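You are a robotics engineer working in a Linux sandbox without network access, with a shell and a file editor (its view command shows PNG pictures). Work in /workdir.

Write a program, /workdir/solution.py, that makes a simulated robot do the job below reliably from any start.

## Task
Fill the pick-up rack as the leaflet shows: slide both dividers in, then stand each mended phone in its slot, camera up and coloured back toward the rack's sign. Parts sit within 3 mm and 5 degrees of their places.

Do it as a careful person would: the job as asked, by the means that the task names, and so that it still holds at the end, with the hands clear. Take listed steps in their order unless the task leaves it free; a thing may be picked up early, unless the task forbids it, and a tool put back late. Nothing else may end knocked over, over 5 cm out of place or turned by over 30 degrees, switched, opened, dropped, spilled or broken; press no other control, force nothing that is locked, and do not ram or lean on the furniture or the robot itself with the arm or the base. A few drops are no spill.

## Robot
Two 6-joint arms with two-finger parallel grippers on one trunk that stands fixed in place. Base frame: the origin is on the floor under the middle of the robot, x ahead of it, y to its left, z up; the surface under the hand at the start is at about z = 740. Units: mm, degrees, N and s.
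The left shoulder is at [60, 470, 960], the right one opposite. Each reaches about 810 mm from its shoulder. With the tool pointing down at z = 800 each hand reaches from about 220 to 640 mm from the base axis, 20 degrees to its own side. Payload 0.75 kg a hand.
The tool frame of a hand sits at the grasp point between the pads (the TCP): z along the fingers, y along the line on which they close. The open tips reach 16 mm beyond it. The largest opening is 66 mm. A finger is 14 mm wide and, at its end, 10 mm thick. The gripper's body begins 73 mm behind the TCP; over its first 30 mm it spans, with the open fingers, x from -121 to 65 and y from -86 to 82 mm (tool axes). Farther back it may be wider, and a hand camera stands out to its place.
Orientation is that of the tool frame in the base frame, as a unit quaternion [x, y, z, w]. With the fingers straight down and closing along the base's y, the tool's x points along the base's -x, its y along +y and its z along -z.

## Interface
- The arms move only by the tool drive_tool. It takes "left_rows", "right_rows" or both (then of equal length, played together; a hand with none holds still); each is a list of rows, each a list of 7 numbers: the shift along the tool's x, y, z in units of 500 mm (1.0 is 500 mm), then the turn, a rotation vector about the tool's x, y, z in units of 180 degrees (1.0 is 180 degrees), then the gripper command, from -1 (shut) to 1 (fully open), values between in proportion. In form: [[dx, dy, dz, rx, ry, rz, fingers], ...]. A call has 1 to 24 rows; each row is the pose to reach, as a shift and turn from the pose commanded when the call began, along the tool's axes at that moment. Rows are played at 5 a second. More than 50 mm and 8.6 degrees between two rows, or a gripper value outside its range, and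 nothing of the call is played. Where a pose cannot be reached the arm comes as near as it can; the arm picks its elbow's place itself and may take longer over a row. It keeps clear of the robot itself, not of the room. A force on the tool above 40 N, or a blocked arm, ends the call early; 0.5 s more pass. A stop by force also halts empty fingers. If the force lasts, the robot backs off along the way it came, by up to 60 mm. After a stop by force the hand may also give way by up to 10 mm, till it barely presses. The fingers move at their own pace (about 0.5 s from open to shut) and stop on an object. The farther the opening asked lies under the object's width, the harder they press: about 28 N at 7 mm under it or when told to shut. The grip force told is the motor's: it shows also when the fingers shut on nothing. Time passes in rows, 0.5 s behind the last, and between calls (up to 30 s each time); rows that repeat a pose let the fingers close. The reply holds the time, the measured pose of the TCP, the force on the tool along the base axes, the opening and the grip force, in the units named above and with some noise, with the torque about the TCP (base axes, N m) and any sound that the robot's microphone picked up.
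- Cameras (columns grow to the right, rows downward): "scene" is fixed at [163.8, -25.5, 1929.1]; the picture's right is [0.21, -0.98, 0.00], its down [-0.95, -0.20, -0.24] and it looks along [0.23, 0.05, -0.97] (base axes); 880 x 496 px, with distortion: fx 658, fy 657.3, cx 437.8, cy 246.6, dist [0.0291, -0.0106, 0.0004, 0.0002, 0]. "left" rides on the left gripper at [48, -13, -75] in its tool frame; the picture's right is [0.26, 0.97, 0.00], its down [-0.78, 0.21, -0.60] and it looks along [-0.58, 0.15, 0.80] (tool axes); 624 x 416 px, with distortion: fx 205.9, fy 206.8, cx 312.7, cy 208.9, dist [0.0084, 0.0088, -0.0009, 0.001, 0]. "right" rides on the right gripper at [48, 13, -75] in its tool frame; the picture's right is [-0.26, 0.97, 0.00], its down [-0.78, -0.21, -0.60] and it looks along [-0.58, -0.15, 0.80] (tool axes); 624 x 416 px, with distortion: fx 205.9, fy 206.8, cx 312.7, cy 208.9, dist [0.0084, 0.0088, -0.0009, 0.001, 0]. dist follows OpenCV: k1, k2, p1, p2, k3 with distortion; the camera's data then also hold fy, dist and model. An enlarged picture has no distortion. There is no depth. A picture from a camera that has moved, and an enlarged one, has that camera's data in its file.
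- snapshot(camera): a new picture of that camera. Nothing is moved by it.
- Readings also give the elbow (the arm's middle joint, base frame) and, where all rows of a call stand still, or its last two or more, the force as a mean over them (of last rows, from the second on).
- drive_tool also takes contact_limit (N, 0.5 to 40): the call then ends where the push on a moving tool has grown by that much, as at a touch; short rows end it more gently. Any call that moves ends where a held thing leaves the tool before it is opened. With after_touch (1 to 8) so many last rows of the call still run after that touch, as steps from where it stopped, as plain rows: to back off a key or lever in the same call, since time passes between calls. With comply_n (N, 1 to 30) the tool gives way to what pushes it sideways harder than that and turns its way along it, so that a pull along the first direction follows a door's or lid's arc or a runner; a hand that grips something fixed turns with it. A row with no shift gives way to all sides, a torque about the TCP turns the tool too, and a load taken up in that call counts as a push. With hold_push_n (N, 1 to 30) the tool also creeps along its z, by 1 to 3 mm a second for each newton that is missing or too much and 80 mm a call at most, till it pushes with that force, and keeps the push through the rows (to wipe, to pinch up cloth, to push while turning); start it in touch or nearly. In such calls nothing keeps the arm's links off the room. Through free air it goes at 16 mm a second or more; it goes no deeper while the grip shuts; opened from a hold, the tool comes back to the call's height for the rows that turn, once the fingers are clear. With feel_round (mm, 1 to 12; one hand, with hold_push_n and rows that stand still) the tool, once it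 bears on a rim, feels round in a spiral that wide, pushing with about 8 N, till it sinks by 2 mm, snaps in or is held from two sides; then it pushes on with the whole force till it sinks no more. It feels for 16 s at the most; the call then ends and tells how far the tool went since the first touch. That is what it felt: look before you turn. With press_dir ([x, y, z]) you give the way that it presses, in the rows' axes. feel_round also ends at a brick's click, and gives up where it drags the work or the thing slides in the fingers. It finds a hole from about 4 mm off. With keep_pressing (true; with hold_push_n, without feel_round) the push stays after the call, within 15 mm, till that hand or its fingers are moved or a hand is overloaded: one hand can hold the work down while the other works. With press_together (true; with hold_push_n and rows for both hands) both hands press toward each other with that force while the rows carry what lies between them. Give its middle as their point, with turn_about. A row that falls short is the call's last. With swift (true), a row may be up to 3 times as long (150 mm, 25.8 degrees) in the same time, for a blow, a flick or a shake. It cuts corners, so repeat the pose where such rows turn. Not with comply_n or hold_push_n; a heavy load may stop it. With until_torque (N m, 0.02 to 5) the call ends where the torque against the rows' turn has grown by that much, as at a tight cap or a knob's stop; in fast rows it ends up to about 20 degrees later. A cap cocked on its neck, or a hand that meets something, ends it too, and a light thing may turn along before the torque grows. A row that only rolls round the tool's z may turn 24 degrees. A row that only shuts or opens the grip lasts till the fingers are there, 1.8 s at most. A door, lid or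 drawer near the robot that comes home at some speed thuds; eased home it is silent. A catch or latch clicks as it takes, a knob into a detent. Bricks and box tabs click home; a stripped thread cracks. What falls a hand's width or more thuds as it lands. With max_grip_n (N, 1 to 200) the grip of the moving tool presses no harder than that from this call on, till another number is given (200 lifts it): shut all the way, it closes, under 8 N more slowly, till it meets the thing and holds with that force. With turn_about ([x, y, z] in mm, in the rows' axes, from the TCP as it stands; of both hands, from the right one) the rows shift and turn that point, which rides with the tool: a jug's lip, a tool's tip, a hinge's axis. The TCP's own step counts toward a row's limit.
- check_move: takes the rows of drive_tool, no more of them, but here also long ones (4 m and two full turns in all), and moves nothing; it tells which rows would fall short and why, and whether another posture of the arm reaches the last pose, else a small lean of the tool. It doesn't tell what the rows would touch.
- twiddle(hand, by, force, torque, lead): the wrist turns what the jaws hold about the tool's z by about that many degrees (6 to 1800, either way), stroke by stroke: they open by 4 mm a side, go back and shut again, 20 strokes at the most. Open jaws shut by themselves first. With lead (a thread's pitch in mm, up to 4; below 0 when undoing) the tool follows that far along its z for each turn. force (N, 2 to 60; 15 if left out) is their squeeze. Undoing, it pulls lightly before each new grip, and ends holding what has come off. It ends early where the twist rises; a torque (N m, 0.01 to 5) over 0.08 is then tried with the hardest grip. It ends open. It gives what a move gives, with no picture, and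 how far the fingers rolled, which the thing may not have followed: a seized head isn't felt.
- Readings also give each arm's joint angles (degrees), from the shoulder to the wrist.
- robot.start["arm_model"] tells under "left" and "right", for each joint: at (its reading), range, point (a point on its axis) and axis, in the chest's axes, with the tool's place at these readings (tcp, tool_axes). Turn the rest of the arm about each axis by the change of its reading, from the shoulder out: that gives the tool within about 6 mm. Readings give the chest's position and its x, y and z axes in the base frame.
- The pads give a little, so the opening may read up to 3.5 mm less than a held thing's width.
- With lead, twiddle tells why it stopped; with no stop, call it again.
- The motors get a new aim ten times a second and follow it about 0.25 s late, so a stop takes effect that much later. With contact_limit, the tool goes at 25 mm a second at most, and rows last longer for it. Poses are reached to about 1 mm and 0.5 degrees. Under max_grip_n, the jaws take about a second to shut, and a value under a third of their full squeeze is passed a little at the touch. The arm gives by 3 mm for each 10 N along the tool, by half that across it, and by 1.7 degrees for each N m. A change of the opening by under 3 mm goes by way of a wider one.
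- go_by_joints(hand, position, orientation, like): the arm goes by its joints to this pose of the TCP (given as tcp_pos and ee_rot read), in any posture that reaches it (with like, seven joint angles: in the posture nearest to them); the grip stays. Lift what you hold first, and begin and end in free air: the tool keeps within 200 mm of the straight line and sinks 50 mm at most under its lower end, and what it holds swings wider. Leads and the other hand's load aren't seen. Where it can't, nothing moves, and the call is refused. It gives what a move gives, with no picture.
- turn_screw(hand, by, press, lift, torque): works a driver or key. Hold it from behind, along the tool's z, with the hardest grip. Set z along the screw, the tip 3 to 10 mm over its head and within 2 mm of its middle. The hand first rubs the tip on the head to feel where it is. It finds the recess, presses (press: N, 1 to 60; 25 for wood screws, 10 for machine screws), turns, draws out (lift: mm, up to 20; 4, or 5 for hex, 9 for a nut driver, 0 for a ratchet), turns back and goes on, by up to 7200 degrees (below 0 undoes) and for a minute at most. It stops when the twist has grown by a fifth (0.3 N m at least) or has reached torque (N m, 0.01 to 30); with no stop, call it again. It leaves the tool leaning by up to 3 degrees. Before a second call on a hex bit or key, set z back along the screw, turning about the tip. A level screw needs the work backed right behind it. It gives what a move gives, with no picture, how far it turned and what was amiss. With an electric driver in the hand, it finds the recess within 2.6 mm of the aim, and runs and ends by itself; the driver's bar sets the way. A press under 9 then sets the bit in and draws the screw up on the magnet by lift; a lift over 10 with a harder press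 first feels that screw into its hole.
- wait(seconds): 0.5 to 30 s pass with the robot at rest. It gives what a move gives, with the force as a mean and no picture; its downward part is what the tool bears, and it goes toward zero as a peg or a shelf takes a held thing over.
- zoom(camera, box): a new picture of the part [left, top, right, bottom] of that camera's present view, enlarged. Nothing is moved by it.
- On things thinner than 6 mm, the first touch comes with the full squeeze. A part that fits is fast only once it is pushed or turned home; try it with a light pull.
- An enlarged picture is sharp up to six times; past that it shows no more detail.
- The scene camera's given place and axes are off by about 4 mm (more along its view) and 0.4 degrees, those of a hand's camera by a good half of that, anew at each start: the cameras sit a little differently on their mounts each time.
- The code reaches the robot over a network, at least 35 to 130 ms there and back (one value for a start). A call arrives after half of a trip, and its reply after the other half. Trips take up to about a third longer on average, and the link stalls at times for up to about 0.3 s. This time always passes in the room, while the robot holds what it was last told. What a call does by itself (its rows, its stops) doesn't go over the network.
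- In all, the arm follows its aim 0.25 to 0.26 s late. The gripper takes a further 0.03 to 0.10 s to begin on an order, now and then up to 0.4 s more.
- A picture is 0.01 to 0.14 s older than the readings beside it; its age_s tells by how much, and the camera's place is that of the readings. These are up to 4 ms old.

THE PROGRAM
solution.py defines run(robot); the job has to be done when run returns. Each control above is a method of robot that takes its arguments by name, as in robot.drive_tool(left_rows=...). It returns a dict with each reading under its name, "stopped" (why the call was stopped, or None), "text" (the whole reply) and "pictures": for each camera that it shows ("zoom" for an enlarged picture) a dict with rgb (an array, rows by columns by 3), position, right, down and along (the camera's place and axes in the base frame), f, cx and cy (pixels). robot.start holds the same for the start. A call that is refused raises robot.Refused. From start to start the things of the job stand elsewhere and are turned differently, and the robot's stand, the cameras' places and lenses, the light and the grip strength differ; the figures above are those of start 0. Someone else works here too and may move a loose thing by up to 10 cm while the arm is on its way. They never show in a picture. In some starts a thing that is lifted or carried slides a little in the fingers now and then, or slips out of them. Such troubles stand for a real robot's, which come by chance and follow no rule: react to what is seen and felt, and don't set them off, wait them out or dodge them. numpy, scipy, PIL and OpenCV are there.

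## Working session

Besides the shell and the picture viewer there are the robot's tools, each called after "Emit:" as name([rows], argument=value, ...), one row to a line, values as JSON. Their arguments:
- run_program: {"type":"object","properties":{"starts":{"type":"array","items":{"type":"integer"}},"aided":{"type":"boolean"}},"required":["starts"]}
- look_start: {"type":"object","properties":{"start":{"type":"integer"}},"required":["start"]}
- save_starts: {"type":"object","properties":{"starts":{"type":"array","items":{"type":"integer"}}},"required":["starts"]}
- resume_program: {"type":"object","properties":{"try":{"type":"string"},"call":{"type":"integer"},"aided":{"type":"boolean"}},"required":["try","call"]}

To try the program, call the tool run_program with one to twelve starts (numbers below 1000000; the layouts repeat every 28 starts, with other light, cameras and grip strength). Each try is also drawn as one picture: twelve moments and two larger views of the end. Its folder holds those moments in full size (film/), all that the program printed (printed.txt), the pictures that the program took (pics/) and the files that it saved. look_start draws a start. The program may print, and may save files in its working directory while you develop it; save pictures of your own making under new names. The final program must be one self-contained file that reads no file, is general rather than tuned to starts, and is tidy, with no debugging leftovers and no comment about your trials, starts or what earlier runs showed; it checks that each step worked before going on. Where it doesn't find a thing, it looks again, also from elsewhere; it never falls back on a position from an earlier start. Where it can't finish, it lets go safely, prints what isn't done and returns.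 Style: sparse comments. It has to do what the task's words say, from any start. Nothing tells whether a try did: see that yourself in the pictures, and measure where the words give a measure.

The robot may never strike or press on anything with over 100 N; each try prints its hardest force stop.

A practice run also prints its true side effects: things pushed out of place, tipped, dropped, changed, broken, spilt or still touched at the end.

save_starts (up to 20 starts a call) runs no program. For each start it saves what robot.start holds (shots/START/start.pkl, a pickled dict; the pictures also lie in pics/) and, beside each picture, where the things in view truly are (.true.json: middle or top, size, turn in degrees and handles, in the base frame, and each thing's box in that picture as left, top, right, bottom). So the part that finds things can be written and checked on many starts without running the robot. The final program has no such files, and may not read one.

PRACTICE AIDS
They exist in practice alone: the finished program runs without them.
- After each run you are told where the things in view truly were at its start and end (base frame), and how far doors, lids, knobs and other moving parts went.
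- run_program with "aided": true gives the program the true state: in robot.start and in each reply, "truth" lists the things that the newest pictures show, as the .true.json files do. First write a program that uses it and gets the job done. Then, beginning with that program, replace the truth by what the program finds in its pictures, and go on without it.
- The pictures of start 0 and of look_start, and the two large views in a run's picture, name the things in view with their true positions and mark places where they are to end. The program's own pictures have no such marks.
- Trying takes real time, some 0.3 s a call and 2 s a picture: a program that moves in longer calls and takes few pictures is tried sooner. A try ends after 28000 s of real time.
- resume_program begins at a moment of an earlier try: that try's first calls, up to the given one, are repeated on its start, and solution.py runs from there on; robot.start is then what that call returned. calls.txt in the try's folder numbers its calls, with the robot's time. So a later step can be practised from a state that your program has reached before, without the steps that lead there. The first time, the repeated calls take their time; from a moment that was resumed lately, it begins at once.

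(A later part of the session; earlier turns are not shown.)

```bash
cd /workdir/dev; wc -l p[0-9]_*.py dbg.py; cat p7_plan.py
```

```text
  153 p1_geom.py
   50 p2_things.py
   76 p3_arm.py
  290 p4_vision.py
   92 p5_scene.py
  263 p6_control.py
  181 p7_plan.py
  215 p8_bench.py
  533 p9_job.py
  110 dbg.py
 1963 total


# ---------------------------------------------------------------- grasps and paths

Grasp = namedtuple("Grasp", "G width opening cost final", defaults=[False])
STANDOFF, BONE = 70.0, 42.0
TIPS = box(PAD_X - 5, PAD_X + 5, -34, 34, TIP, TIP)[::2]
PADS = shift(PAD_X, 0, TIP - 6)


def flat_grasp(angle, x, y, flip, cost=0.0):
    """Across a phone's thickness, with the fingertips at x, y; angle 0 comes from the camera end."""
    return Grasp(pose(rz(angle) @ rx(90) @ rz(flip), (x, y, 0)) @ shift(-PAD_X, 0, -TIP), 8.0, 32.0, cost)


def edge_grasp(angle, y, flip, cost=0.0):
    """Across a phone's width; angle 0 comes from the camera end, 90 from the back."""
    return Grasp(pose(rx(90 + angle) @ rz(90 + flip), (0, y, 0)) @ shift(-PAD_X, 0, 9 - TIP), 59.0, OPEN, cost)


RELAYS = [flat_grasp(angle * side, x * side, y, flip, cost) for angle, x, y, cost, sides in (
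    (180, 0, -22, 0.5, [1]), (180, 0, -38, 1.5, [1]), (0, 0, 26, 2, [1]), (0, 0, 38, 3, [1]),
    (150, -3, -24, 1, [1, -1]), (125, -5, -32, 1.5, [1, -1]), (90, 0, -32, 2, [1, -1]), (90, 0, 0, 1.5, [1, -1]),
    (90, 0, 32, 3, [1, -1]), (55, -5, 32, 3, [1, -1])) for side in sides for flip in (0, 180)]
FINALS = [flat_grasp(angle, -0.25 * angle, y, flip, abs(angle) / 10 + cost) for angle in range(-50, 51, 10)
          for y, cost in ((38, 0), (47, 3)) for flip in (0, 180)]
FINALS += [edge_grasp(angle, 46, flip, 9 + abs(angle) / 10) for angle in range(-40, 41, 10) for flip in (0, 180)]
TAKES = RELAYS + [grasp._replace(final=True) for grasp in FINALS]
TAKE_COSTS = np.array([8 + grasp.cost for grasp in TAKES])
DIVIDER_GRASPS = [Grasp(pose(rx(180 + angle) @ rz(90 + flip), (0, 21, 83 + abs(angle) / 10)) @ shift(-PAD_X, 0, -TIP),
                        3.0, 26.0, abs(angle) / 10 + cost, True)
                  for angle in range(-40, 41, 10) for flip, cost in ((0, 6), (180, 0))]
TOP_OPTIONS = np.array(list(product((0, 10, -10, 20, -20, 30, -30, 40, -40, 48, -48), (0, 14, -14, 28, -28, 42, -42),
                                    (0, 4, -4, 8, -8), (0, 180))))
TOP_FRAMES = np.array([pose(ry(roll)) @ edge_grasp(90 + tilt, y, flip).G for tilt, y, roll, flip in TOP_OPTIONS])


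def bite(G):
    """How far down a lying phone's sides the higher fingertip reaches."""
    depth = 4 + np.sign(G[..., 2:3, 2]) * apply(G, TIPS)[..., 2]
    return depth.reshape(*G.shape[:-2], 2, 2).max(-2).min(-1)


def top_grasps(T):
    """Grasps across the width of a lying phone that keep the fingertips off what it lies on."""
    G = pose(ry(0 if T[2, 2] > 0 else 180)) @ TOP_FRAMES
    tilt, y, roll, _ = TOP_OPTIONS.T
    bottom = T[2, 3] + T[2, 1] * G[:, 1, 3] - 4 - 30 * abs(T[2, 0])
    floor = bottom - np.clip(bottom - TABLE - 4, -0.4, 5.5)
    tool = T @ G
    deeper = np.minimum((floor - apply(tool, TIPS)[..., 2].min(1)) / np.minimum(tool[:, 2, 2], -0.1), 3)
    G[:, :3, 3] += deeper[:, None] * G[:, :3, 2]
    cost = (tilt / 18) ** 2 + (y / 14) ** 2 + abs(roll) / 2 + 2 * np.clip(7.5 - bite(G), 0, 9)
    return [Grasp(G[k], 59.0, OPEN, cost[k]) for k in np.flatnonzero((bite(G) > 4.5) & (tool[:, 2, 2] < -0.4))]


def squared(G):
    """Shut fingers bring a thing to their middle and turn it flat against their pads."""
    axis = np.round(G[:3, 1]) @ G[:3, :3]
    turn = PADS @ pose(rot(np.degrees(np.cross(axis, [0, 1, 0])))) @ inv(PADS)
    held = turn @ inv(G)
    held[1, 3] = 0
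    return inv(held)


def hand_gap(solid, T, opening, spare=8):
    """Room between a solid and a hand at these poses; the hand's body is given more to spare."""
    hand = hand_model(round(opening))
    return np.minimum(solid.distance(apply(T, hand.fingers)).min(-1),
                      solid.distance(apply(T, hand.body)).min(-1) - spare)


def overlap(solid, grasp):
    """How far back from a grasp the fingers are clear of the thing, whatever their opening."""
    back = np.arange(0, STANDOFF, 2)
    T = grasp.G @ np.array([shift(z=-d) for d in back])
    gap = solid.distance(apply(T, hand_model(round(grasp.width / 2)).fingers)).min(-1)
    return back[gap < 4].max(initial=0) + 2


def meeting_costs(giver, wanted):
    """What it costs to pass a phone on to each wanted one of TAKES; infinite where the hands have no room."""
    gap = np.zeros(len(TAKES))
    for opening in {taker.opening for taker in TAKES}:
        group = np.flatnonzero(wanted & [taker.opening == opening for taker in TAKES])
        gap[group] = np.inf
        for back in 0, 30, 60:
            T = inv(giver.G) @ np.array([taker.G for taker in TAKES])[group]
            for mine, theirs, where in (giver.opening, opening, T), (opening, giver.opening, inv(T)):
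                room = hand_gap(hand_model(round(mine)).solid, where @ shift(z=-back), theirs)
                gap[group] = np.minimum(gap[group], room)
            group = group[gap[group] > 6]
    return np.where(gap > 6, TAKE_COSTS + np.clip(16 - gap, 0, 10) / 2, np.inf)


@lru_cache(None)
def relay_table():
    return np.array([meeting_costs(giver, np.ones(len(TAKES), bool)) for giver in RELAYS])


def costs_to_go(final_costs):
    """For each giving hand, the cost from each of TAKES in the other hand to a phone that is seated."""
    count = len(RELAYS)
    in_left, in_right = np.full(len(TAKES), np.inf), np.r_[np.full(count, np.inf), final_costs]
    for _ in range(2):
        in_left[:count] = (relay_table() + in_right).min(1)
        in_right[:count] = (relay_table() + in_left).min(1)
    return {"left": in_right, "right": in_left}


def bone_points(bones):
    share = np.linspace(0, 1, 8)[:, None]
    return (bones[..., :-1, None, :] * (1 - share) + bones[..., 1:, None, :] * share).reshape(*bones.shape[:-2], -1, 3)


def arm_pieces(arm, q=None, opening=None):
    q = arm.q if q is None else q
    ball = box(-1, 1, -1, 1, -1, 1) * 0.8 * BONE
    bones = arm.bones(q)
    hand = hand_model(round(arm.width if opening is None else opening))
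    return [apply(arm.tool(q), piece) for piece in hand.solid.corners] + \
        [np.vstack([a + ball, b + ball]) for a, b in zip(bones[:-1], bones[1:])]


def arm_gap(world, arm, q, opening, grasp=None, load=None):
    T = arm.tool(q)
    gap = np.minimum(hand_gap(world, T, opening), world.distance(bone_points(arm.bones(q))).min(-1) - BONE)
    if load:
        gap = np.minimum(gap, world.distance(apply(T @ inv(grasp.G), load.hull_points)).min(-1))
    return gap


def duration(a, b):
    return (abs(b - a) / [5, 5, 6, 9, 8, 9]).max(-1) + 0.02 * abs(b - a).sum(-1)


def find_path(world, arm, goal, safe_area, rng, margin=25):
    """Joint angles from where the arm is to the goal, clear of the world. A load keeps over the safe area."""
    def gaps(q):
        return arm_gap(world, arm, q, max(arm.width, arm.opening), arm.grasp, arm.load)

    ends = np.array([arm.q, goal])
    end_gaps, end_poses = gaps(ends), arm.tool(ends)
    nodes = list(ends)
    for T in end_poses:
        out = unit((T[:3, 3] - SHOULDER[arm.side]) * [1, 1, 0])
        for up, back, pitch in product((0, 45, 100, 170), (0, 60, 140), (0, 15, 35)):
            nodes.append(arm.joints(pose(rot(np.cross(out, [0, 0, pitch])) @ T[:3, :3],
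                                         T[:3, 3] - back * out + [0, 0, up])))
    nodes = np.array(nodes)
    pairs = nodes[rng.integers(len(nodes), size=(2, 80))]
    nodes = np.vstack([nodes, pairs[0] + rng.random((80, 6)) * (pairs[1] - pairs[0])])

    def clear(q):
        T = arm.tool(q)
        away = np.linalg.norm(T[:, None, :3, 3] - end_poses[:, :3, 3], axis=2) + abs(q[:, None] - ends).max(2)
        return gaps(q) > np.minimum(margin, (np.minimum(end_gaps - 1.5, 0.7 * end_gaps) + 0.1 * away).min(1))

    nodes = nodes[np.isfinite(strain(nodes)) | (np.arange(len(nodes)) < 2)]
    nodes = nodes[clear(nodes) | (np.arange(len(nodes)) < 2)]
    cost = duration(nodes[:, None], nodes) + 1
    if arm.load:
        at = (arm.tool((nodes[:, None] + nodes) / 2) @ inv(arm.grasp.G))[..., :3, 3]
        cost *= 1 + safe_area.distance(at).clip(0) / 40
    checked = set()
    while len(checked) < 600:
        length, previous = dijkstra(cost, indices=1, return_predecessors=True)
        if not np.isfinite(length[0]):
            break
        route = [0]
        while route[-1] != 1:
            route.append(previous[route[-1]])
        fresh = [leg for leg in map(frozenset, zip(route, route[1:])) if leg not in checked]
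        if not fresh:
            return nodes[route[1:]]
        checked.add(fresh[0])
        i, j = fresh[0]
        q = subdivide(nodes[[i, j]], 1.5)
        if not (clear(q[::5]).all() and clear(q).all()):
            cost[i, j] = cost[j, i] = np.inf
    raise Trouble(f"no clear way for the {arm.side} arm")
```

```bash
cd /workdir/dev; cat p8_bench.py
```

```text
# ---------------------------------------------------------------- what stands where

PRINTER = Solid([box(-55, 55, -60, 60, 0, 85)])
PLATFORM = box(-300, 215, -750, 750, 0, 850)
ROUGH, FAIR, FINE = np.array([[4, 4, 5, 7, 7, 4], [2, 2, 5, 6, 6, 1.5], [1, 1, 1, 1.5, 1.5, 0.7]], float)
NUDGED = np.array([8, 8, 1, 1, 1, 4.0])


class Thing:
    def __init__(self, name, solid, colour, place=None):
        self.name, self.solid, self.colour, self.place = name, solid, colour, place
        self.pose = self.doubt = self.home = self.seat = None
        self.misses = []
        self.block = box(*np.c_[solid.points.min(0), solid.points.max(0)].ravel())
        self.hull_points = lattice(self.block, 20)
        if solid is not PHONE:
            self.block = solid.points[ConvexHull(solid.points).vertices]

    def expect(self, T, doubt=FINE):
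        self.pose, self.doubt = T, doubt

    def points(self):
        return apply(self.pose, self.block)

    def error(self):
        """How far it stands from its place, in mm and degrees."""
        middle = shift(*self.block.mean(0))
        return apart(self.seat @ middle, self.place @ middle)

    def in_place(self, distance=3.0, angle=5.0):
        return self.seat is not None and self.error()[0] < distance and self.error()[1] < angle


class Bench:
    def __init__(self, rig):
        self.rig, self.calibration = rig, rig.calibration
        self.rack = Thing("rack", RACK, "rack")
        self.dividers = [Thing(f"{which} divider", DIVIDER, "divider", shift(x, 0, GROOVE_FLOOR))
                         for which, x in (("left", -GROOVE_X), ("right", GROOVE_X))]
        self.rows = [[Thing(f"{colour} phone", PHONE, colour, pose(rx(90), (x, y, floor + 62.5)))
                      for colour, x in zip(colours, SLOT_X)]
                     for colours, y, floor in zip(LEAFLET, SLOT_Y, SLOT_FLOORS)]
        self.phones = sum(self.rows, [])
        self.things = [self.rack] + self.phones + self.dividers
        self.fixtures, self.edge = [], AREA[0, :2]

    def holder(self, thing):
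        return next((arm for arm in self.rig.arms.values() if arm.load is thing), None)

    def resting(self, *but):
        return [t for t in self.things if t.pose is not None and t not in but and not self.holder(t)]

    def world(self, arms=(), but=(), floor=TABLE + 40):
        """Everything in the way, these arms included. The floor covers small clutter."""
        pieces = [box(200, 1100, -900, 1200, 0, floor), PLATFORM] + self.fixtures
        for thing in self.resting(*but):
            if thing is self.rack and floor <= TABLE:
                pieces += [apply(thing.pose, piece) for piece in RACK.corners]
            elif thing.points()[:, 2].max() > floor:
                pieces.append(thing.points())
        for arm in arms:
            pieces += arm_pieces(arm)
            if arm.load and arm.load not in but:
                pieces.append(apply(arm.load_pose(), arm.load.block))
        return Solid(pieces)

    def zoom(self, camera, points, margin=12):
        """An enlarged picture in which the arms are known to hide things."""
        view = self.rig.zoom(camera, points, margin)
        for arm in self.rig.arms.values():
            if arm.side != camera:
                view.blockers.append((Solid(arm_pieces(arm)), inv(view.T)))
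        return view

    def fit(self, thing, view, T, root):
        M, own = inv(view.T) @ T, view.blockers
        u = view.project(apply(T, thing.block))
        view.blockers = list(own)
        for other in self.things:
            where = T @ other.seat if thing is self.rack and other.seat is not None else other.pose
            if self.holder(other):
                where = self.holder(other).load_pose()
            if other is not thing and where is not None:
                v = view.project(apply(where, other.block))
                if (v.max(0) > u.min(0)).all() and (v.min(0) < u.max(0)).all():
                    view.blockers.append((other.solid, inv(view.T) @ where))
        if thing.solid is RACK:
            widest = 2.5 * np.linalg.norm(root[:3]) / np.linalg.norm(M[:3, 3]) * 57
            fit = fit_rack(view, M, root, min(widest, 9) if widest > 2.5 or view.camera == "scene" else 0)
            colour = 1.0
        else:
            fit = fit_outline(view, thing.solid, M, root, COLOURS[thing.colour])
            colour = unlike(tone(view.colour_of(thing.solid, fit.M)), tone(COLOURS[thing.colour]))
        view.blockers = own
        return fit._replace(quality=fit.quality / max(1, colour / 2.2))

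    def measure(self, thing, view):
        """Fits a thing at rest near where it is believed to be, and failing that a little way off."""
        camera = inv(thing.pose) @ view.T, self.calibration.doubt(view)
        fit = self.fit(thing, view, thing.pose, spread((np.eye(4), thing.doubt), camera))
        if fit.quality < (0.62 if thing is self.rack else 0.72):
            wider = self.fit(thing, view, thing.pose, spread((np.eye(4), thing.doubt), camera, (np.eye(4), NUDGED)))
            if wider.quality > max(fit.quality + 0.07, 0.6):
                return wider
        return fit

    def note(self, thing, view, fit):
        thing.pose = view.T @ fit.M
        if thing is self.rack:
            thing.doubt = 0.4 * FINE
            for each in self.things:
                if each.seat is not None:
                    each.pose = thing.pose @ each.seat
        elif view.camera != "scene":
            thing.doubt = FINE
        elif thing.solid is PHONE:
            ray = thing.pose[:3, 3] - view.T[:3, 3]
            thing.pose[:3, 3] = view.T[:3, 3] + ray * (LEVEL - 2 - view.T[2, 3]) / ray[2]

    def from_above(self, thing):
        view = self.zoom("scene", thing.points(), 10)
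        fit = self.measure(thing, view)
        if fit.quality < 0.5:
            raise Trouble(f"the {thing.name} is not where it was")
        return view, fit

    def free(self, top, thing=None):
        """Where on the table no other known thing shows."""
        taken = np.zeros(top.seen.shape, np.float32)
        for points in self.fixtures + [t.points() for t in self.resting(thing)]:
            taken += top.shape(points)
        return (cv2.dilate(taken, np.ones((3, 3))) == 0) & top.seen

    def on_table(self, top, margin=0):
        return (top.points[..., :2] > self.edge - margin).all(2)

    def survey_table(self, top):
        """Finds the table's edges and the leaflets that lean at its back."""
        green = top.likeness("table") > 0.4
        self.edge = top.points[np.argmax(green.sum(1) > 60), np.argmax(green.sum(0) > 25), :2]
        paper = (top.likeness("white") > 0.3) & self.on_table(top, -10) & self.free(top)
        count, labels = cv2.connectedComponents(paper.astype(np.uint8))
        for P in (top.points[labels == k, :2] for k in range(1, count)):
            if P[:, 0].max() > 760 and np.ptp(P[:, 1]) > 140:
                P = P[P[:, 0] < P[:, 0].min() + 90]
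                P = np.c_[P[ConvexHull(P).vertices], np.full(len(ConvexHull(P).vertices), TABLE)]
                self.fixtures.append(np.vstack([P, P + [110, 0, 280], P + [250, 0, 0]]))

    def survey_printer(self, top):
        likeness = np.maximum(top.likeness("printer"), 0.5 * top.likeness("white")) * self.free(top)
        score, T = top.match(likeness * self.on_table(top), PRINTER, stances(TABLE, 15, 180), 1)[0]
        if score > 0.22:
            self.fixtures.append(apply(T, PRINTER.points * 1.12))

    def find(self, thing, top):
        """Searches the table for a thing and checks the likely places in enlarged pictures."""
        height, span = {RACK: (TABLE, 180), PHONE: (LEVEL, 180), DIVIDER: (TABLE + 4, 360)}[thing.solid]
        thing.expect(None)
        likeness = top.likeness(thing.colour) * self.free(top) * self.on_table(top, 60 * (thing.solid is RACK) + 15)
        if thing.solid is DIVIDER:
            likeness = cv2.dilate(likeness, np.ones((3, 3)))
        best = 0.5, None, None
        for score, T in top.match(likeness, thing.solid, stances(height, 8, span), 4):
            if score < 0.05 or best[0] > 0.72:
                break
            view = self.zoom(top.view.camera, apply(T, thing.block), 10)
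            close = TopView(view)
            T = close.match(close.likeness(thing.colour) * self.free(close), thing.solid,
                            [pose(rz(a) @ T[:3, :3], (0, 0, height)) for a in range(-12, 13, 3)], 1, T[:2, 3])[0][1]
            doubt = ROUGH * ([1] * 6 if thing.solid is PHONE else [1, 1, 1, 0.1, 0.2, 0.6])
            for flip in (0,) if thing.solid is PHONE else (0, 180):
                fit = self.fit(thing, view, T @ pose(rz(flip)), np.diag(doubt))
                merit = fit.quality * (plainness(view, fit.M) ** 0.5 if thing.solid is PHONE else 1)
                best = max(best, (merit, view, fit), key=lambda b: b[0])
        _, view, fit = best
        if view is None:
            return False
        if thing.solid is PHONE and camera_end(view, fit.M) < 0:
            fit = self.fit(thing, view, view.T @ fit.M @ pose(rz(180)), np.diag(FINE))
        thing.expect(view.T @ fit.M, FAIR if thing.solid is PHONE else np.array([3, 5, 3, 1, 2, 1.5]))
        self.note(thing, view, fit)
        return True

    def overview(self):
        return TopView(self.zoom("scene", AREA, 0))

    def survey_rack(self, top):
        rack, seated = self.rack, [t for t in self.things if t.seat is not None]
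        if rack.pose is not None:
            view = self.zoom(top.view.camera, rack.points())
            fit = self.measure(rack, view)
            if fit.quality > 0.6:
                return self.note(rack, view, fit)
        for thing in seated:
            thing.pose = None
        if self.find(rack, top):
            for thing in seated:
                thing.pose = rack.pose @ thing.seat

    def survey(self):
        """Finds the rack and all that lies loose, from the scene camera."""
        if self.rack.pose is None:
            self.rig.gain = self.rig.gain * self.overview().white_balance()
        top = self.overview()
        loose = [t for t in self.phones + self.dividers if t.seat is None and not self.holder(t)]
        for thing in loose:
            thing.expect(None)
        self.fixtures = []
        self.survey_rack(top)
        self.survey_table(top)
        for thing in loose:
            self.find(thing, top)
        self.survey_printer(top)
```

```bash
cd /workdir/dev; cat p9_job.py
```

```text
# ---------------------------------------------------------------- the hands' skills

PARK = {"left": pose(rz(45) @ ry(180), (290, 700, 1030)), "right": pose(rz(-45) @ ry(180), (290, -700, 1030))}


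class Hands:
    def __init__(self, robot):
        self.rig = Rig(robot)
        self.bench = Bench(self.rig)
        self.left, self.right = self.arms = self.rig.left, self.rig.right
        self.rack, self.rng = self.bench.rack, np.random.default_rng(0)

    def other(self, arm):
        return self.left if arm is self.right else self.right

    def go(self, arm, T, floor=TABLE + 40):
        world = self.bench.world([self.other(arm)], floor=floor)
        x, y = self.bench.edge
        over_table = Solid([box(x + 90, 640, y + 120, 480, 0, 1000)])
        for speed in 0.8 if arm.load else 1, 0.4, 0.3:
            if not self.rig.drive(arm, find_path(world, arm, arm.joints(T), over_table, self.rng), speed):
                if arm.adrift and arm_gap(world, arm, arm.q, arm.width, arm.grasp, arm.load) > 10:
                    self.rig.anchor(arm)
                return
            if arm.q[2] > 65:
                break
        raise Trouble(f"the {arm.side} arm was stopped on its way")

    def park(self, arm, floor=TABLE + 40):
        """Out of the way; a load stays over the table."""
        T = arm.tool(np.array([48 if arm is self.right else -48, 18, 78, 0, 84, arm.q[5]])) if arm.load else PARK[arm.side]
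        if apart(arm.tool(), T)[0] > 50:
            self.go(arm, T, floor)

    def viewpoint(self, arm, target, distance, wanted):
        """A roomy place to look at a point from; wanted gives a cost for the joint angles and the camera's place."""
        turn = Rotation.from_euler("ZYZ", self.rng.uniform([-180, 125, -180], [180, 180, 180], (800, 3)), True)
        C = np.array([pose(R) for R in turn.as_matrix()]) @ arm.lens
        C[:, :3, 3] = target - C[:, :3, :3] @ unit(np.array([0, -0.46, 1])) * distance
        q = arm.joints(C @ inv(arm.lens))
        cost = strain(q) + duration(q, arm.q) / 30 + wanted(q, C[:, :3, 3])
        world = self.bench.world([self.other(arm)])
        for k in np.argsort(cost)[:np.isfinite(cost).sum()]:
            if arm_gap(world, arm, q[k], OPEN) > 45:
                return arm.tool(q[k])
        raise Trouble(f"no place for the {arm.side} camera to look from")

    def look(self, arm, thing, least=0.55):
        """Measures a thing at rest with a hand's camera."""
        here = SimpleNamespace(camera=arm.side, q=arm.q, T=arm.tool() @ arm.lens)
        slack = np.linalg.norm(self.rig.calibration.doubt(here)[3:])
        view = self.bench.zoom(arm.side, apply(thing.pose, thing.hull_points), 18 + 9 * slack)
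        fit = self.bench.measure(thing, view)
        if fit.quality < least:
            raise Trouble(f"the {thing.name} is not where it was")
        self.bench.note(thing, view, fit)
        return view, fit

    def fit_lens(self, arm):
        """The camera's true place on the hand, from how it sees the fingers."""
        fingers = np.vstack([TIPS * [1, 0, 9], TIPS * [1, 1.6, -1]])
        view = self.rig.zoom(arm.side, apply(arm.tool(), fingers))
        view.blockers = []
        return fit_outline(view, fingers_solid(arm.width), inv(arm.mount), np.diag([2] * 3 + [0.05] * 3),
                           COLOURS["finger"])

    def calibrate(self, arm, thing, distance):
        """Looks at one thing from five different postures; the scene camera shows that it stayed put."""
        lenses, visited, failures, calibration = [], [], 0, self.rig.calibration

        def novelty(q, eye):
            if not visited:
                return abs(q[:, 3:] - [0, 80, 0]).sum(1) / 50
            return -np.linalg.norm((q[:, None] - visited) / [20, 20, 30, 30, 15, 80], axis=2).min(1).clip(0, 4)

        above, before = self.bench.from_above(thing)
        calibration.begin(arm, thing, above, before)
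        self.bench.note(thing, above, before)
        self.rig.grip(arm, OPEN)
        while len(visited) - failures < 5:
            self.go(arm, self.viewpoint(arm, thing.points().mean(0), distance, novelty))
            visited.append(arm.q)
            if len(lenses) < 3:
                lenses.append(self.fit_lens(arm))
                best = max(lenses, key=lambda fit: fit.quality)
                arm.lens = inv(best.M) if best.quality > 0.5 else arm.mount
            try:
                view, fit = self.look(arm, thing, 0.66 - 0.03 * failures)
                calibration.add(arm, view, fit)
                self.bench.note(thing, view, fit)
            except Trouble:
                failures += 1
                if failures > 3:
                    raise
        self.park(arm)
        after = self.bench.from_above(thing)[1]
        bearings = [unit(apply(fit.M, thing.block).mean(0)) for fit in (before, after)]
        if np.linalg.norm(bearings[0] - bearings[1]) * after.M[2, 3] > 3:
            raise Trouble(f"the {thing.name} has moved")

    def inspect_load(self, arm):
        """Measures how the load lies in the fingers: as it was seized, slid a little, or turned a long way."""
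        thing, grasp = arm.load, arm.grasp
        view = self.bench.zoom(arm.side, apply(arm.load_pose(), thing.hull_points), 30)

        def attempt(slide, turn=0):
            G = arm.seized @ PADS @ pose(ry(turn)) @ inv(PADS)
            root = spread((G @ PADS, [1.2 * slide, 0.8, slide, 3.5 if grasp.width > 20 else 0.6, 1.3 * slide, 0.6]))
            return self.bench.fit(thing, view, view.T @ inv(arm.lens) @ inv(G), root)

        still, fit = attempt(1), attempt(6)
        if max(still.quality, fit.quality) < 0.55:
            view = self.bench.zoom(arm.side, apply(arm.tool(), box(-90, 90, -50, 50, -20, 120)))
            fit = max((attempt(7, turn) for turn in range(-80, 81, 20)), key=lambda fit: fit.quality)
        slid = fit.quality > still.quality + 0.04
        fit = fit if slid else still
        if fit.quality < 0.4:
            arm.seized = None
            raise Trouble(f"the {thing.name} lies askew in the {arm.side} hand")
        arm.grasp = grasp._replace(G=inv(arm.lens @ fit.M))
        if slid:
            arm.seized = arm.grasp.G
        thing.pose = arm.load_pose()

    def close_on(self, arm, thing, grasp, look):
        """From the standoff: looks again, moves in and shuts the fingers."""
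        clear, wide = overlap(thing.solid, grasp), grasp.width > 20
        tips = TIPS * [1, grasp.opening / OPEN, 1]
        self.rig.line(arm, thing.pose @ grasp.G @ shift(z=-clear - 10))
        look()
        T = thing.pose @ grasp.G

        def miss(back, tolerance):
            return abs((apply(shift(z=back) @ inv(T) @ arm.tool(), tips) - tips) / tolerance).max()

        self.rig.settle(arm, T @ shift(z=-clear), lambda: miss(clear, [4, 1.3 if wide else 2.5, 4]),
                        T @ shift(z=-clear - 12))
        try:
            spare = np.clip(bite(grasp.G) - 6, 1.2, 4) if wide else 3
            if not self.rig.settle(arm, T, lambda: miss(0, [6, 2.5, spare]), speed=0.25, free=False, tries=3):
                raise Trouble(f"the fingers do not get round the {thing.name}")
            G = inv(thing.pose) @ arm.tool()
            self.rig.grip(arm, 0)
            if not arm.holds(grasp):
                raise Trouble(f"the fingers did not get the {thing.name}")
        except Trouble:
            thing.misses.append(T)
            self.let_go(arm, grasp.opening, clear + 25)
            raise
        arm.load, arm.seized = thing, squared(G)
        arm.grasp = grasp._replace(G=arm.seized)
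        thing.seat = None
        thing.expect(arm.load_pose())

    def let_go(self, arm, opening, distance):
        arm.load = None
        self.rig.grip(arm, opening)
        self.rig.line(arm, arm.tool() @ shift(z=-distance), 0.4, free=False)

    def put_back(self, arm):
        """Lays the load down where it was found, as low and as flat as the grip allows."""
        thing, G = arm.load, arm.grasp.G
        level = thing.home[2, 3] - 4
        hand = hand_model(round(arm.grasp.opening))
        tilts = self.rng.normal(size=(1500, 3)) * [1, 1, 0.2] * self.rng.choice([1, 12, 35], (1500, 1))
        faces = self.rng.choice([0, 180], (1500, 2))
        face = np.eye(3) if thing.solid is PHONE else ry(90)
        P = np.array([pose(rz(heading(thing.home) + a) @ rot(tilt) @ ry(b) @ face, thing.home[:3, 3])
                      for tilt, (a, b) in zip(tilts, faces)])
        lowest = apply(P, np.vstack([thing.block, apply(G, hand.solid.points)]))[..., 2].min(1)
        P[:, 2, 3] += level + 2 - lowest
        q = arm.joints(np.array([P @ G, shift(z=50) @ P @ G, P @ G @ shift(z=-40)]))
        cost = strain(q).max(0) + (P[:, 2, 3] - level) / 2 + faces[:, 1] / 20
        world = self.bench.world([self.other(arm)], floor=TABLE - 30)
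        for k in np.argsort(cost)[:np.isfinite(cost).sum()]:
            if arm_gap(world, arm, q[:, k], arm.grasp.opening).min() > 0:
                self.go(arm, shift(z=50) @ P[k] @ G)
                self.rig.line(arm, P[k] @ G, 0.2, free=False)
                self.let_go(arm, arm.grasp.opening, 40)
                return thing.expect(thing.home, ROUGH)
        raise Trouble(f"no way to lay the {thing.name} down")

    def meeting(self, giver, taker, grasp):
        """A pose of the load over the table that both hands reach with ease, or None."""
        middle = np.array([self.bench.edge[0] + 200, 0, 880])
        P = np.array([pose(R) for R in Rotation.random(3000, self.rng).as_matrix()])
        P[:, :3, 3] = middle + self.rng.uniform([-70, -120, 0], [90, 160, 170], (3000, 3))
        world = self.bench.world()
        for scale in 1, 0.5, 0:
            q = [arm.joints(np.array([P @ G, P @ G @ shift(z=-STANDOFF)]))
                 for arm, G in ((giver, giver.grasp.G), (taker, grasp.G))]
            cost = strain(q[0]).max(0) + strain(q[1]).max(0) + duration(q[0][0], giver.q) / 12
            cost += np.linalg.norm((P[:, :3, 3] - middle) / [70, 150, 50], axis=1)
            best = np.argsort(cost)[:80]
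            gap = np.minimum(arm_gap(world, giver, q[0][:, best], OPEN, giver.grasp, giver.load),
                             arm_gap(world, taker, q[1][:, best], OPEN)).min(0)
            a, b = (bone_points(arm.bones(angles[0, best])) for arm, angles in zip((giver, taker), q))
            gap = np.minimum(gap, np.linalg.norm(a[:, :, None] - b[:, None], axis=3).min((1, 2)) - 2 * BONE)
            cost = cost[best] + np.where(gap > 20, np.clip(50 - gap, 0, 50) / 8, np.inf)
            P = P[best[np.argsort(cost)[:min(10, np.isfinite(cost).sum())]]]
            if not len(P) or not scale:
                return P[0] if len(P) else None
            steps = self.rng.normal(size=(60, 6)) * scale * [25, 25, 25, 10, 10, 10]
            P = np.concatenate([P] + [P @ twist(step) for step in steps])


# ---------------------------------------------------------------- the job


def entry(thing):
    """How far over its seat a thing is just clear of the rack."""
    if thing.solid is DIVIDER:
        return STEPS[0] - GROOVE_FLOOR
    row = SLOT_Y.index(thing.place[1, 3])
    return STEPS[row] - SLOT_FLOORS[row]


class Job(Hands):
    def final_costs(self, thing, grasps, least=1.5):
        """What it costs the right hand to seat a thing with each of these grasps."""
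        world = self.bench.world(but=[thing], floor=TABLE)
        seated = self.rack.pose @ thing.place @ np.array([grasp.G for grasp in grasps])
        T = np.array([seated, shift(z=entry(thing) + 6) @ seated, seated @ shift(z=-35)])
        cost = strain(self.right.joints(T)).max(0)
        for k in np.flatnonzero(np.isfinite(cost)):
            gap = hand_gap(world, T[:, k], grasps[k].width + 8, 4).min()
            cost[k] += max(7 - gap, 0) if gap > least else np.inf
        return cost

    def choose_grasp(self, thing, keep=None):
        """The arm and grasp that make for the easiest way from where a thing lies to its place."""
        divider = thing.solid is DIVIDER
        grasps = DIVIDER_GRASPS if divider else top_grasps(thing.pose)
        to_go = None if divider else costs_to_go(self.final_costs(thing, FINALS))
        T = thing.pose @ np.array([grasp.G for grasp in grasps]).reshape(-1, 4, 4)
        options = []
        for arm in [self.right] if divider else self.arms:
            q = arm.joints(np.array([T, T @ shift(z=-STANDOFF)]))
            cost = strain(q).max(0) + [grasp.cost for grasp in grasps]
            cost += self.final_costs(thing, grasps) if divider else (to_go[arm.side] + TAKE_COSTS).min()
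            for miss in thing.misses:
                cost += 6 * np.exp(-np.linalg.norm((T - miss)[:, :3, 2:] * [60, 1], axis=(1, 2)) / 15)
            if keep:
                cost += np.minimum(abs(q[0] - keep[1]).max(1) / 6, 6) if arm is keep[0] else 6
            options += [(cost[k], arm, grasps[k], q[:, k]) for k in np.flatnonzero(np.isfinite(cost))]
        world, best = self.bench.world(but=[thing], floor=TABLE - 30), (np.inf, None, None)
        for cost, arm, grasp, q in sorted(options, key=lambda option: option[0])[:300]:
            if cost >= best[0]:
                break
            gap = arm_gap(world, arm, q, grasp.opening).min()
            cost += max(8 - gap, 0) / 1.5 if gap > 0.5 else np.inf
            if not divider and cost < best[0]:
                rest = to_go[arm.side] - (to_go[arm.side] + TAKE_COSTS).min()
                cost += (meeting_costs(grasp, cost + rest + TAKE_COSTS < best[0]) + rest).min()
            if cost < best[0]:
                best = cost, arm, grasp
        if best[0] == np.inf:
            raise Trouble(f"no way to take the {thing.name} to its place")
        return best[1:]

    def go_beside(self, thing):
        """Takes the right hand's camera to where it sees the side of a divider."""
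        others = [apply(inv(thing.pose), t.pose[:3, 3]) for t in self.bench.resting(thing) if t.solid is DIVIDER]
        sides = [-np.sign(p[0]) for p in others if np.linalg.norm(p) < 70] or [1, -1]

        def wanted(q, eye):
            return 20 * np.clip(0.6 - np.max([s * unit(apply(inv(thing.pose), eye))[:, 0] for s in sides], 0), 0, 1)

        self.park(self.left)
        self.go(self.right, self.viewpoint(self.right, thing.points().mean(0), 240, wanted))

    def view_divider(self, thing):
        """Tells its high end from its low end."""
        self.go_beside(thing)
        view = self.bench.zoom("right", thing.points(), 30)
        root = np.diag([3, 5, 2, 0.5, 2, 1.5])
        fit = max((self.bench.fit(thing, view, thing.pose @ pose(rz(flip)), root) for flip in (0, 180)),
                  key=lambda fit: fit.quality)
        if fit.quality < 0.5:
            raise Trouble(f"the {thing.name} is not where it was")
        self.bench.note(thing, view, fit)

    def pick(self, thing):
        if thing.solid is DIVIDER:
            self.view_divider(thing)
        keep = None
        for _ in range(4):
            arm, grasp = self.choose_grasp(thing, keep)
            T = thing.pose @ grasp.G @ shift(z=-STANDOFF)
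            distance, angle = apart(arm.tool(), T)
            if keep and distance < 25 and angle < 15:
                break
            self.park(self.other(arm))
            self.rig.grip(arm, grasp.opening)
            self.go(arm, T)
            self.look(arm, thing)
            keep = arm, arm.joints(thing.pose @ grasp.G)
        else:
            raise Trouble(f"no steady view of the {thing.name}")
        thing.home = thing.pose if thing.home is None else thing.home
        self.close_on(arm, thing, grasp, lambda: self.look(arm, thing, 0.5))
        self.rig.line(arm, shift(z=45) @ arm.tool(), 0.4, free=False)
        self.inspect_load(arm)

    def hand_over(self, giver):
        taker, thing = self.other(giver), giver.load
        self.park(taker)
        for _ in range(3):
            to_go = costs_to_go(self.final_costs(thing, FINALS))[giver.side]
            cost = meeting_costs(giver.grasp, np.isfinite(to_go)) + to_go
            plans = ((TAKES[k], self.meeting(giver, taker, TAKES[k])) for k in np.argsort(cost)[:8] if cost[k] < np.inf)
            grasp, P = next((plan for plan in plans if plan[1] is not None), (None, None))
            if grasp is None:
                raise Trouble(f"no way to pass the {thing.name} on")
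            planned = giver.grasp.G
            self.go(giver, P @ planned)
            self.inspect_load(giver)
            if apart(planned, giver.grasp.G)[0] < 8:
                break
        thing.expect(giver.load_pose(), np.array([4, 4, 4, 2, 2, 2.0]))
        self.rig.grip(taker, grasp.opening)
        self.go(taker, thing.pose @ grasp.G @ shift(z=-STANDOFF))
        self.look(taker, thing, 0.45)
        self.close_on(taker, thing, grasp, lambda: self.look(taker, thing, 0.45))
        self.let_go(giver, giver.grasp.opening, STANDOFF)
        self.inspect_load(taker)

    def over(self, thing, offset):
        """The tool's pose that holds the load so far off its seat, in the rack's axes."""
        return self.rack.pose @ shift(*offset) @ thing.place @ self.right.grasp.G

    def foot_error(self, thing, offset):
        foot = np.array([[0, -52, 0], [0, 52, 0]] if thing.solid is DIVIDER else [[-22, -62.5, 0], [22, -62.5, 0]])
        return apply(inv(self.rack.pose) @ self.right.load_pose(), foot) - apply(thing.place, foot) - offset

    def hover(self, thing, offset, tolerance, free):
        self.rig.settle(self.right, self.over(thing, offset),
                        lambda: abs(self.foot_error(thing, offset) / tolerance).max(),
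                        self.over(thing, np.add(offset, [0, 0, 11])), 0.3, free)

    def lower(self, thing, offset, patience):
        """One step down; False if the load bears on something. Long steps against a rim would tip the rack."""
        self.rig.line(self.right, self.over(thing, offset), 0.25, free=False)
        short = self.foot_error(thing, offset)[:, 2].mean() - patience
        return short < (3.5 if self.right.upward_force > 12 else 8)

    def sight(self):
        self.inspect_load(self.right)
        self.look(self.right, self.rack, 0.45)

    def insert(self, thing):
        arm, rim, divider = self.right, entry(thing), thing.solid is DIVIDER
        self.park(self.left)
        self.go(arm, self.over(thing, (0, 0, rim + 25)))
        for attempt, (across, along) in enumerate(((0, 0), (0, 2.5), (1.5, 0), (-1.5, 0), (0, 5))):
            self.sight()
            if self.final_costs(thing, [arm.grasp], -2)[0] == np.inf:
                arm.grasp = arm.grasp._replace(final=False)
                return
            x, y = (across, -3 - along) if divider else (0, across)
            self.hover(thing, (x, y, rim + 8), [0.9, 2.2, 3.5] if divider else [3, 1.2, 3.5], True)
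            steps = [(x, y, rim - 9), (x, y, rim - 19)]
            if divider:
                # Keep off the rack's back wall first, then off its lower front wall.
                steps += [(0, 1 + along, height) for height in (44, 27, 17)]
            if all(self.lower(thing, step, attempt / 2) for step in steps + [(0, 0, 5)]):
                return self.seat(thing)
            self.rig.line(arm, self.over(thing, (x, y, rim + 25)), 0.3, free=False)
        raise Trouble(f"the {thing.name} does not go in")

    def seat(self, thing):
        """Sets the load down in the middle of its slot, lets go and measures how it stands."""
        arm, phone = self.right, thing.solid is PHONE
        for attempt in range(4 if phone else 1):
            if phone:
                self.sight()
                if attempt and abs(self.foot_error(thing, 0).mean(0) / [0.9, 1.3, 4]).max() < 1 + 0.3 * attempt:
                    break
                self.hover(thing, (0, 0, 5), [0.9, 1.5, 4], False)
            self.rig.line(arm, self.over(thing, (0, 0, -2)), 0.2, free=False)
        if self.foot_error(thing, 0)[:, 2].mean() > 8:
            self.rig.line(arm, self.over(thing, (0, 0, entry(thing) + 25)), 0.3, free=False)
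            raise Trouble(f"the {thing.name} does not go home")
        thing.seat = inv(self.rack.pose) @ arm.load_pose()
        thing.expect(arm.load_pose())
        self.let_go(arm, self.release_opening(thing, arm.grasp), 45)
        if not phone:
            self.go_beside(thing)
        self.look(arm, self.rack, 0.45)
        self.check(thing)

    def release_opening(self, thing, grasp):
        world, T = self.bench.world(but=[thing], floor=TABLE), thing.pose @ grasp.G
        openings = np.minimum(grasp.width + np.array([10, 14, 18]), OPEN)
        return max(o for o in openings if o == openings[0] or hand_gap(world, T, o, 0) > 4)

    def check(self, thing):
        """Measures how a thing stands in the rack, which the right hand's camera has just measured."""
        phone = thing.solid is PHONE
        standing = shift(*(thing.seat - thing.place)[:2, 3] * phone) @ thing.place
        view = self.bench.zoom("right", apply(self.rack.pose @ standing, thing.hull_points), 18)
        foot, play = (shift(y=-62.5), [3, 0.4, 1, 1.5, 1.2, 0.25]) if phone else (np.eye(4), [0.6, 1.2, 2, 0.6, 0.8, 0.4])
        fit = self.bench.fit(thing, view, self.rack.pose @ standing, spread((foot, play)))
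        if fit.quality < 0.42:
            thing.seat = None
            raise Trouble(f"the {thing.name} does not stand in its slot")
        thing.expect(view.T @ fit.M)
        thing.seat = inv(self.rack.pose) @ thing.pose

    def straighten(self, thing):
        """Takes hold of a thing in its slot and sets it down again."""
        arm, grasps = self.right, DIVIDER_GRASPS if thing.solid is DIVIDER else TAKES[len(RELAYS):]
        cost = self.final_costs(thing, grasps) + [grasp.cost for grasp in grasps]
        if cost.min() == np.inf:
            raise Trouble(f"no room to take the {thing.name} again")
        grasp = grasps[np.argmin(cost + duration(arm.joints(thing.pose @ np.array([g.G for g in grasps])), arm.q) / 4)]
        grasp = grasp._replace(opening=self.release_opening(thing, grasp))
        self.park(self.left)
        self.rig.grip(arm, grasp.opening)
        self.go(arm, thing.pose @ grasp.G @ shift(z=-50))
        self.close_on(arm, thing, grasp, lambda: self.look(arm, self.rack, 0.45))
        self.rig.line(arm, shift(z=5) @ arm.tool(), 0.25, free=False)
        self.seat(thing)

    def place(self, thing):
        """Does whatever is left to do, from wherever the thing is."""
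        again = 0
        for _ in range(12):
            holder = self.bench.holder(thing)
            if holder and holder.seized is None:
                self.put_back(holder)
                self.recover()
            elif holder is self.right and holder.grasp.final:
                self.insert(thing)
            elif holder:
                self.hand_over(holder)
            elif thing.pose is None:
                self.search(thing)
            elif thing.seat is None:
                self.pick(thing)
            elif thing.in_place(2.2 + 0.2 * again if thing.solid is PHONE else 3, 3.5):
                return
            else:
                again += 1
                self.straighten(thing)
        raise Trouble(f"the {thing.name} does not come to its place")

    def search(self, thing):
        raise Trouble(f"the {thing.name} is not to be seen")

    def recover(self):
        """Gets the hands clear and looks at everything anew."""
        for arm in sorted(self.arms, key=lambda arm: arm.load is not None):
            if not arm.load and arm_gap(self.bench.world([self.other(arm)]), arm, arm.q, arm.width) < 15:
                self.let_go(arm, min(max(arm.opening, arm.width + 10, 18), OPEN), 50)
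            self.park(arm)
        self.bench.survey()
        if self.rack.pose is None:
            self.search(self.rack)

    def persist(self, step, *things):
        for attempt in range(7):
            try:
                if attempt:
                    self.recover()
                return step(*things)
            except Trouble as trouble:
                if attempt == 6:
                    raise
                print(f"Trying again: {trouble}.")

    def calibrate_right(self):
        if self.rack.pose is None:
            self.search(self.rack)
        self.calibrate(self.right, self.rack, 300)

    def calibrate_left(self):
        bright = [t for t in self.bench.resting() if t.solid is PHONE and t.colour != "black"]
        if not bright:
            raise Trouble("no phone is to be seen")
        self.calibrate(self.left, min(bright, key=lambda t: np.linalg.norm(t.pose[:2, 3] - [400, 250])), 210)

    def prepare(self):
        for arm in self.right, self.left:
            self.park(arm, TABLE + 120)
        self.bench.survey()

    def final_check(self):
        def overhead(q, eye):
            return np.linalg.norm(eye[:, :2] - self.rack.pose[:2, 3], axis=1) / 40

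        self.go(self.right, self.viewpoint(self.right, self.rack.pose[:3, 3] + [0, 0, 90], 290, overhead))
        self.look(self.right, self.rack, 0.45)
        for thing in self.bench.phones:
            if thing.seat is not None:
                self.check(thing)

    def work(self):
        for step in self.prepare, self.calibrate_right, self.calibrate_left, self.bench.survey:
            self.persist(step)
        for _ in range(2):
            for group in [self.bench.dividers] + self.bench.rows:
                for thing in sorted(group, key=self.reach, reverse=True):
                    if not thing.in_place(2.7, 4.5):
                        self.persist(self.place, thing)
            self.persist(self.final_check)
            if all(thing.in_place(2.7, 4.5) for thing in self.bench.dividers + self.bench.phones):
                break

    def reach(self, thing):
        return np.linalg.norm((self.rack.pose @ thing.place)[:2, 3] - SHOULDER["right"][:2])

    def leave(self):
        for arm in self.arms:
            try:
                if arm.load:
                    self.put_back(arm)
                self.park(arm)
            except Trouble as trouble:
                print(f"Not parked: {trouble}.")


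def run(robot):
    job = Job(robot)
    try:
        job.work()
    except Trouble as trouble:
        print(f"Giving up: {trouble}.")
    job.leave()
    undone = [thing.name for thing in job.bench.dividers + job.bench.phones if not thing.in_place()]
    print("Not in place: " + ", ".join(undone) + "." if undone else "The rack is filled.")
```

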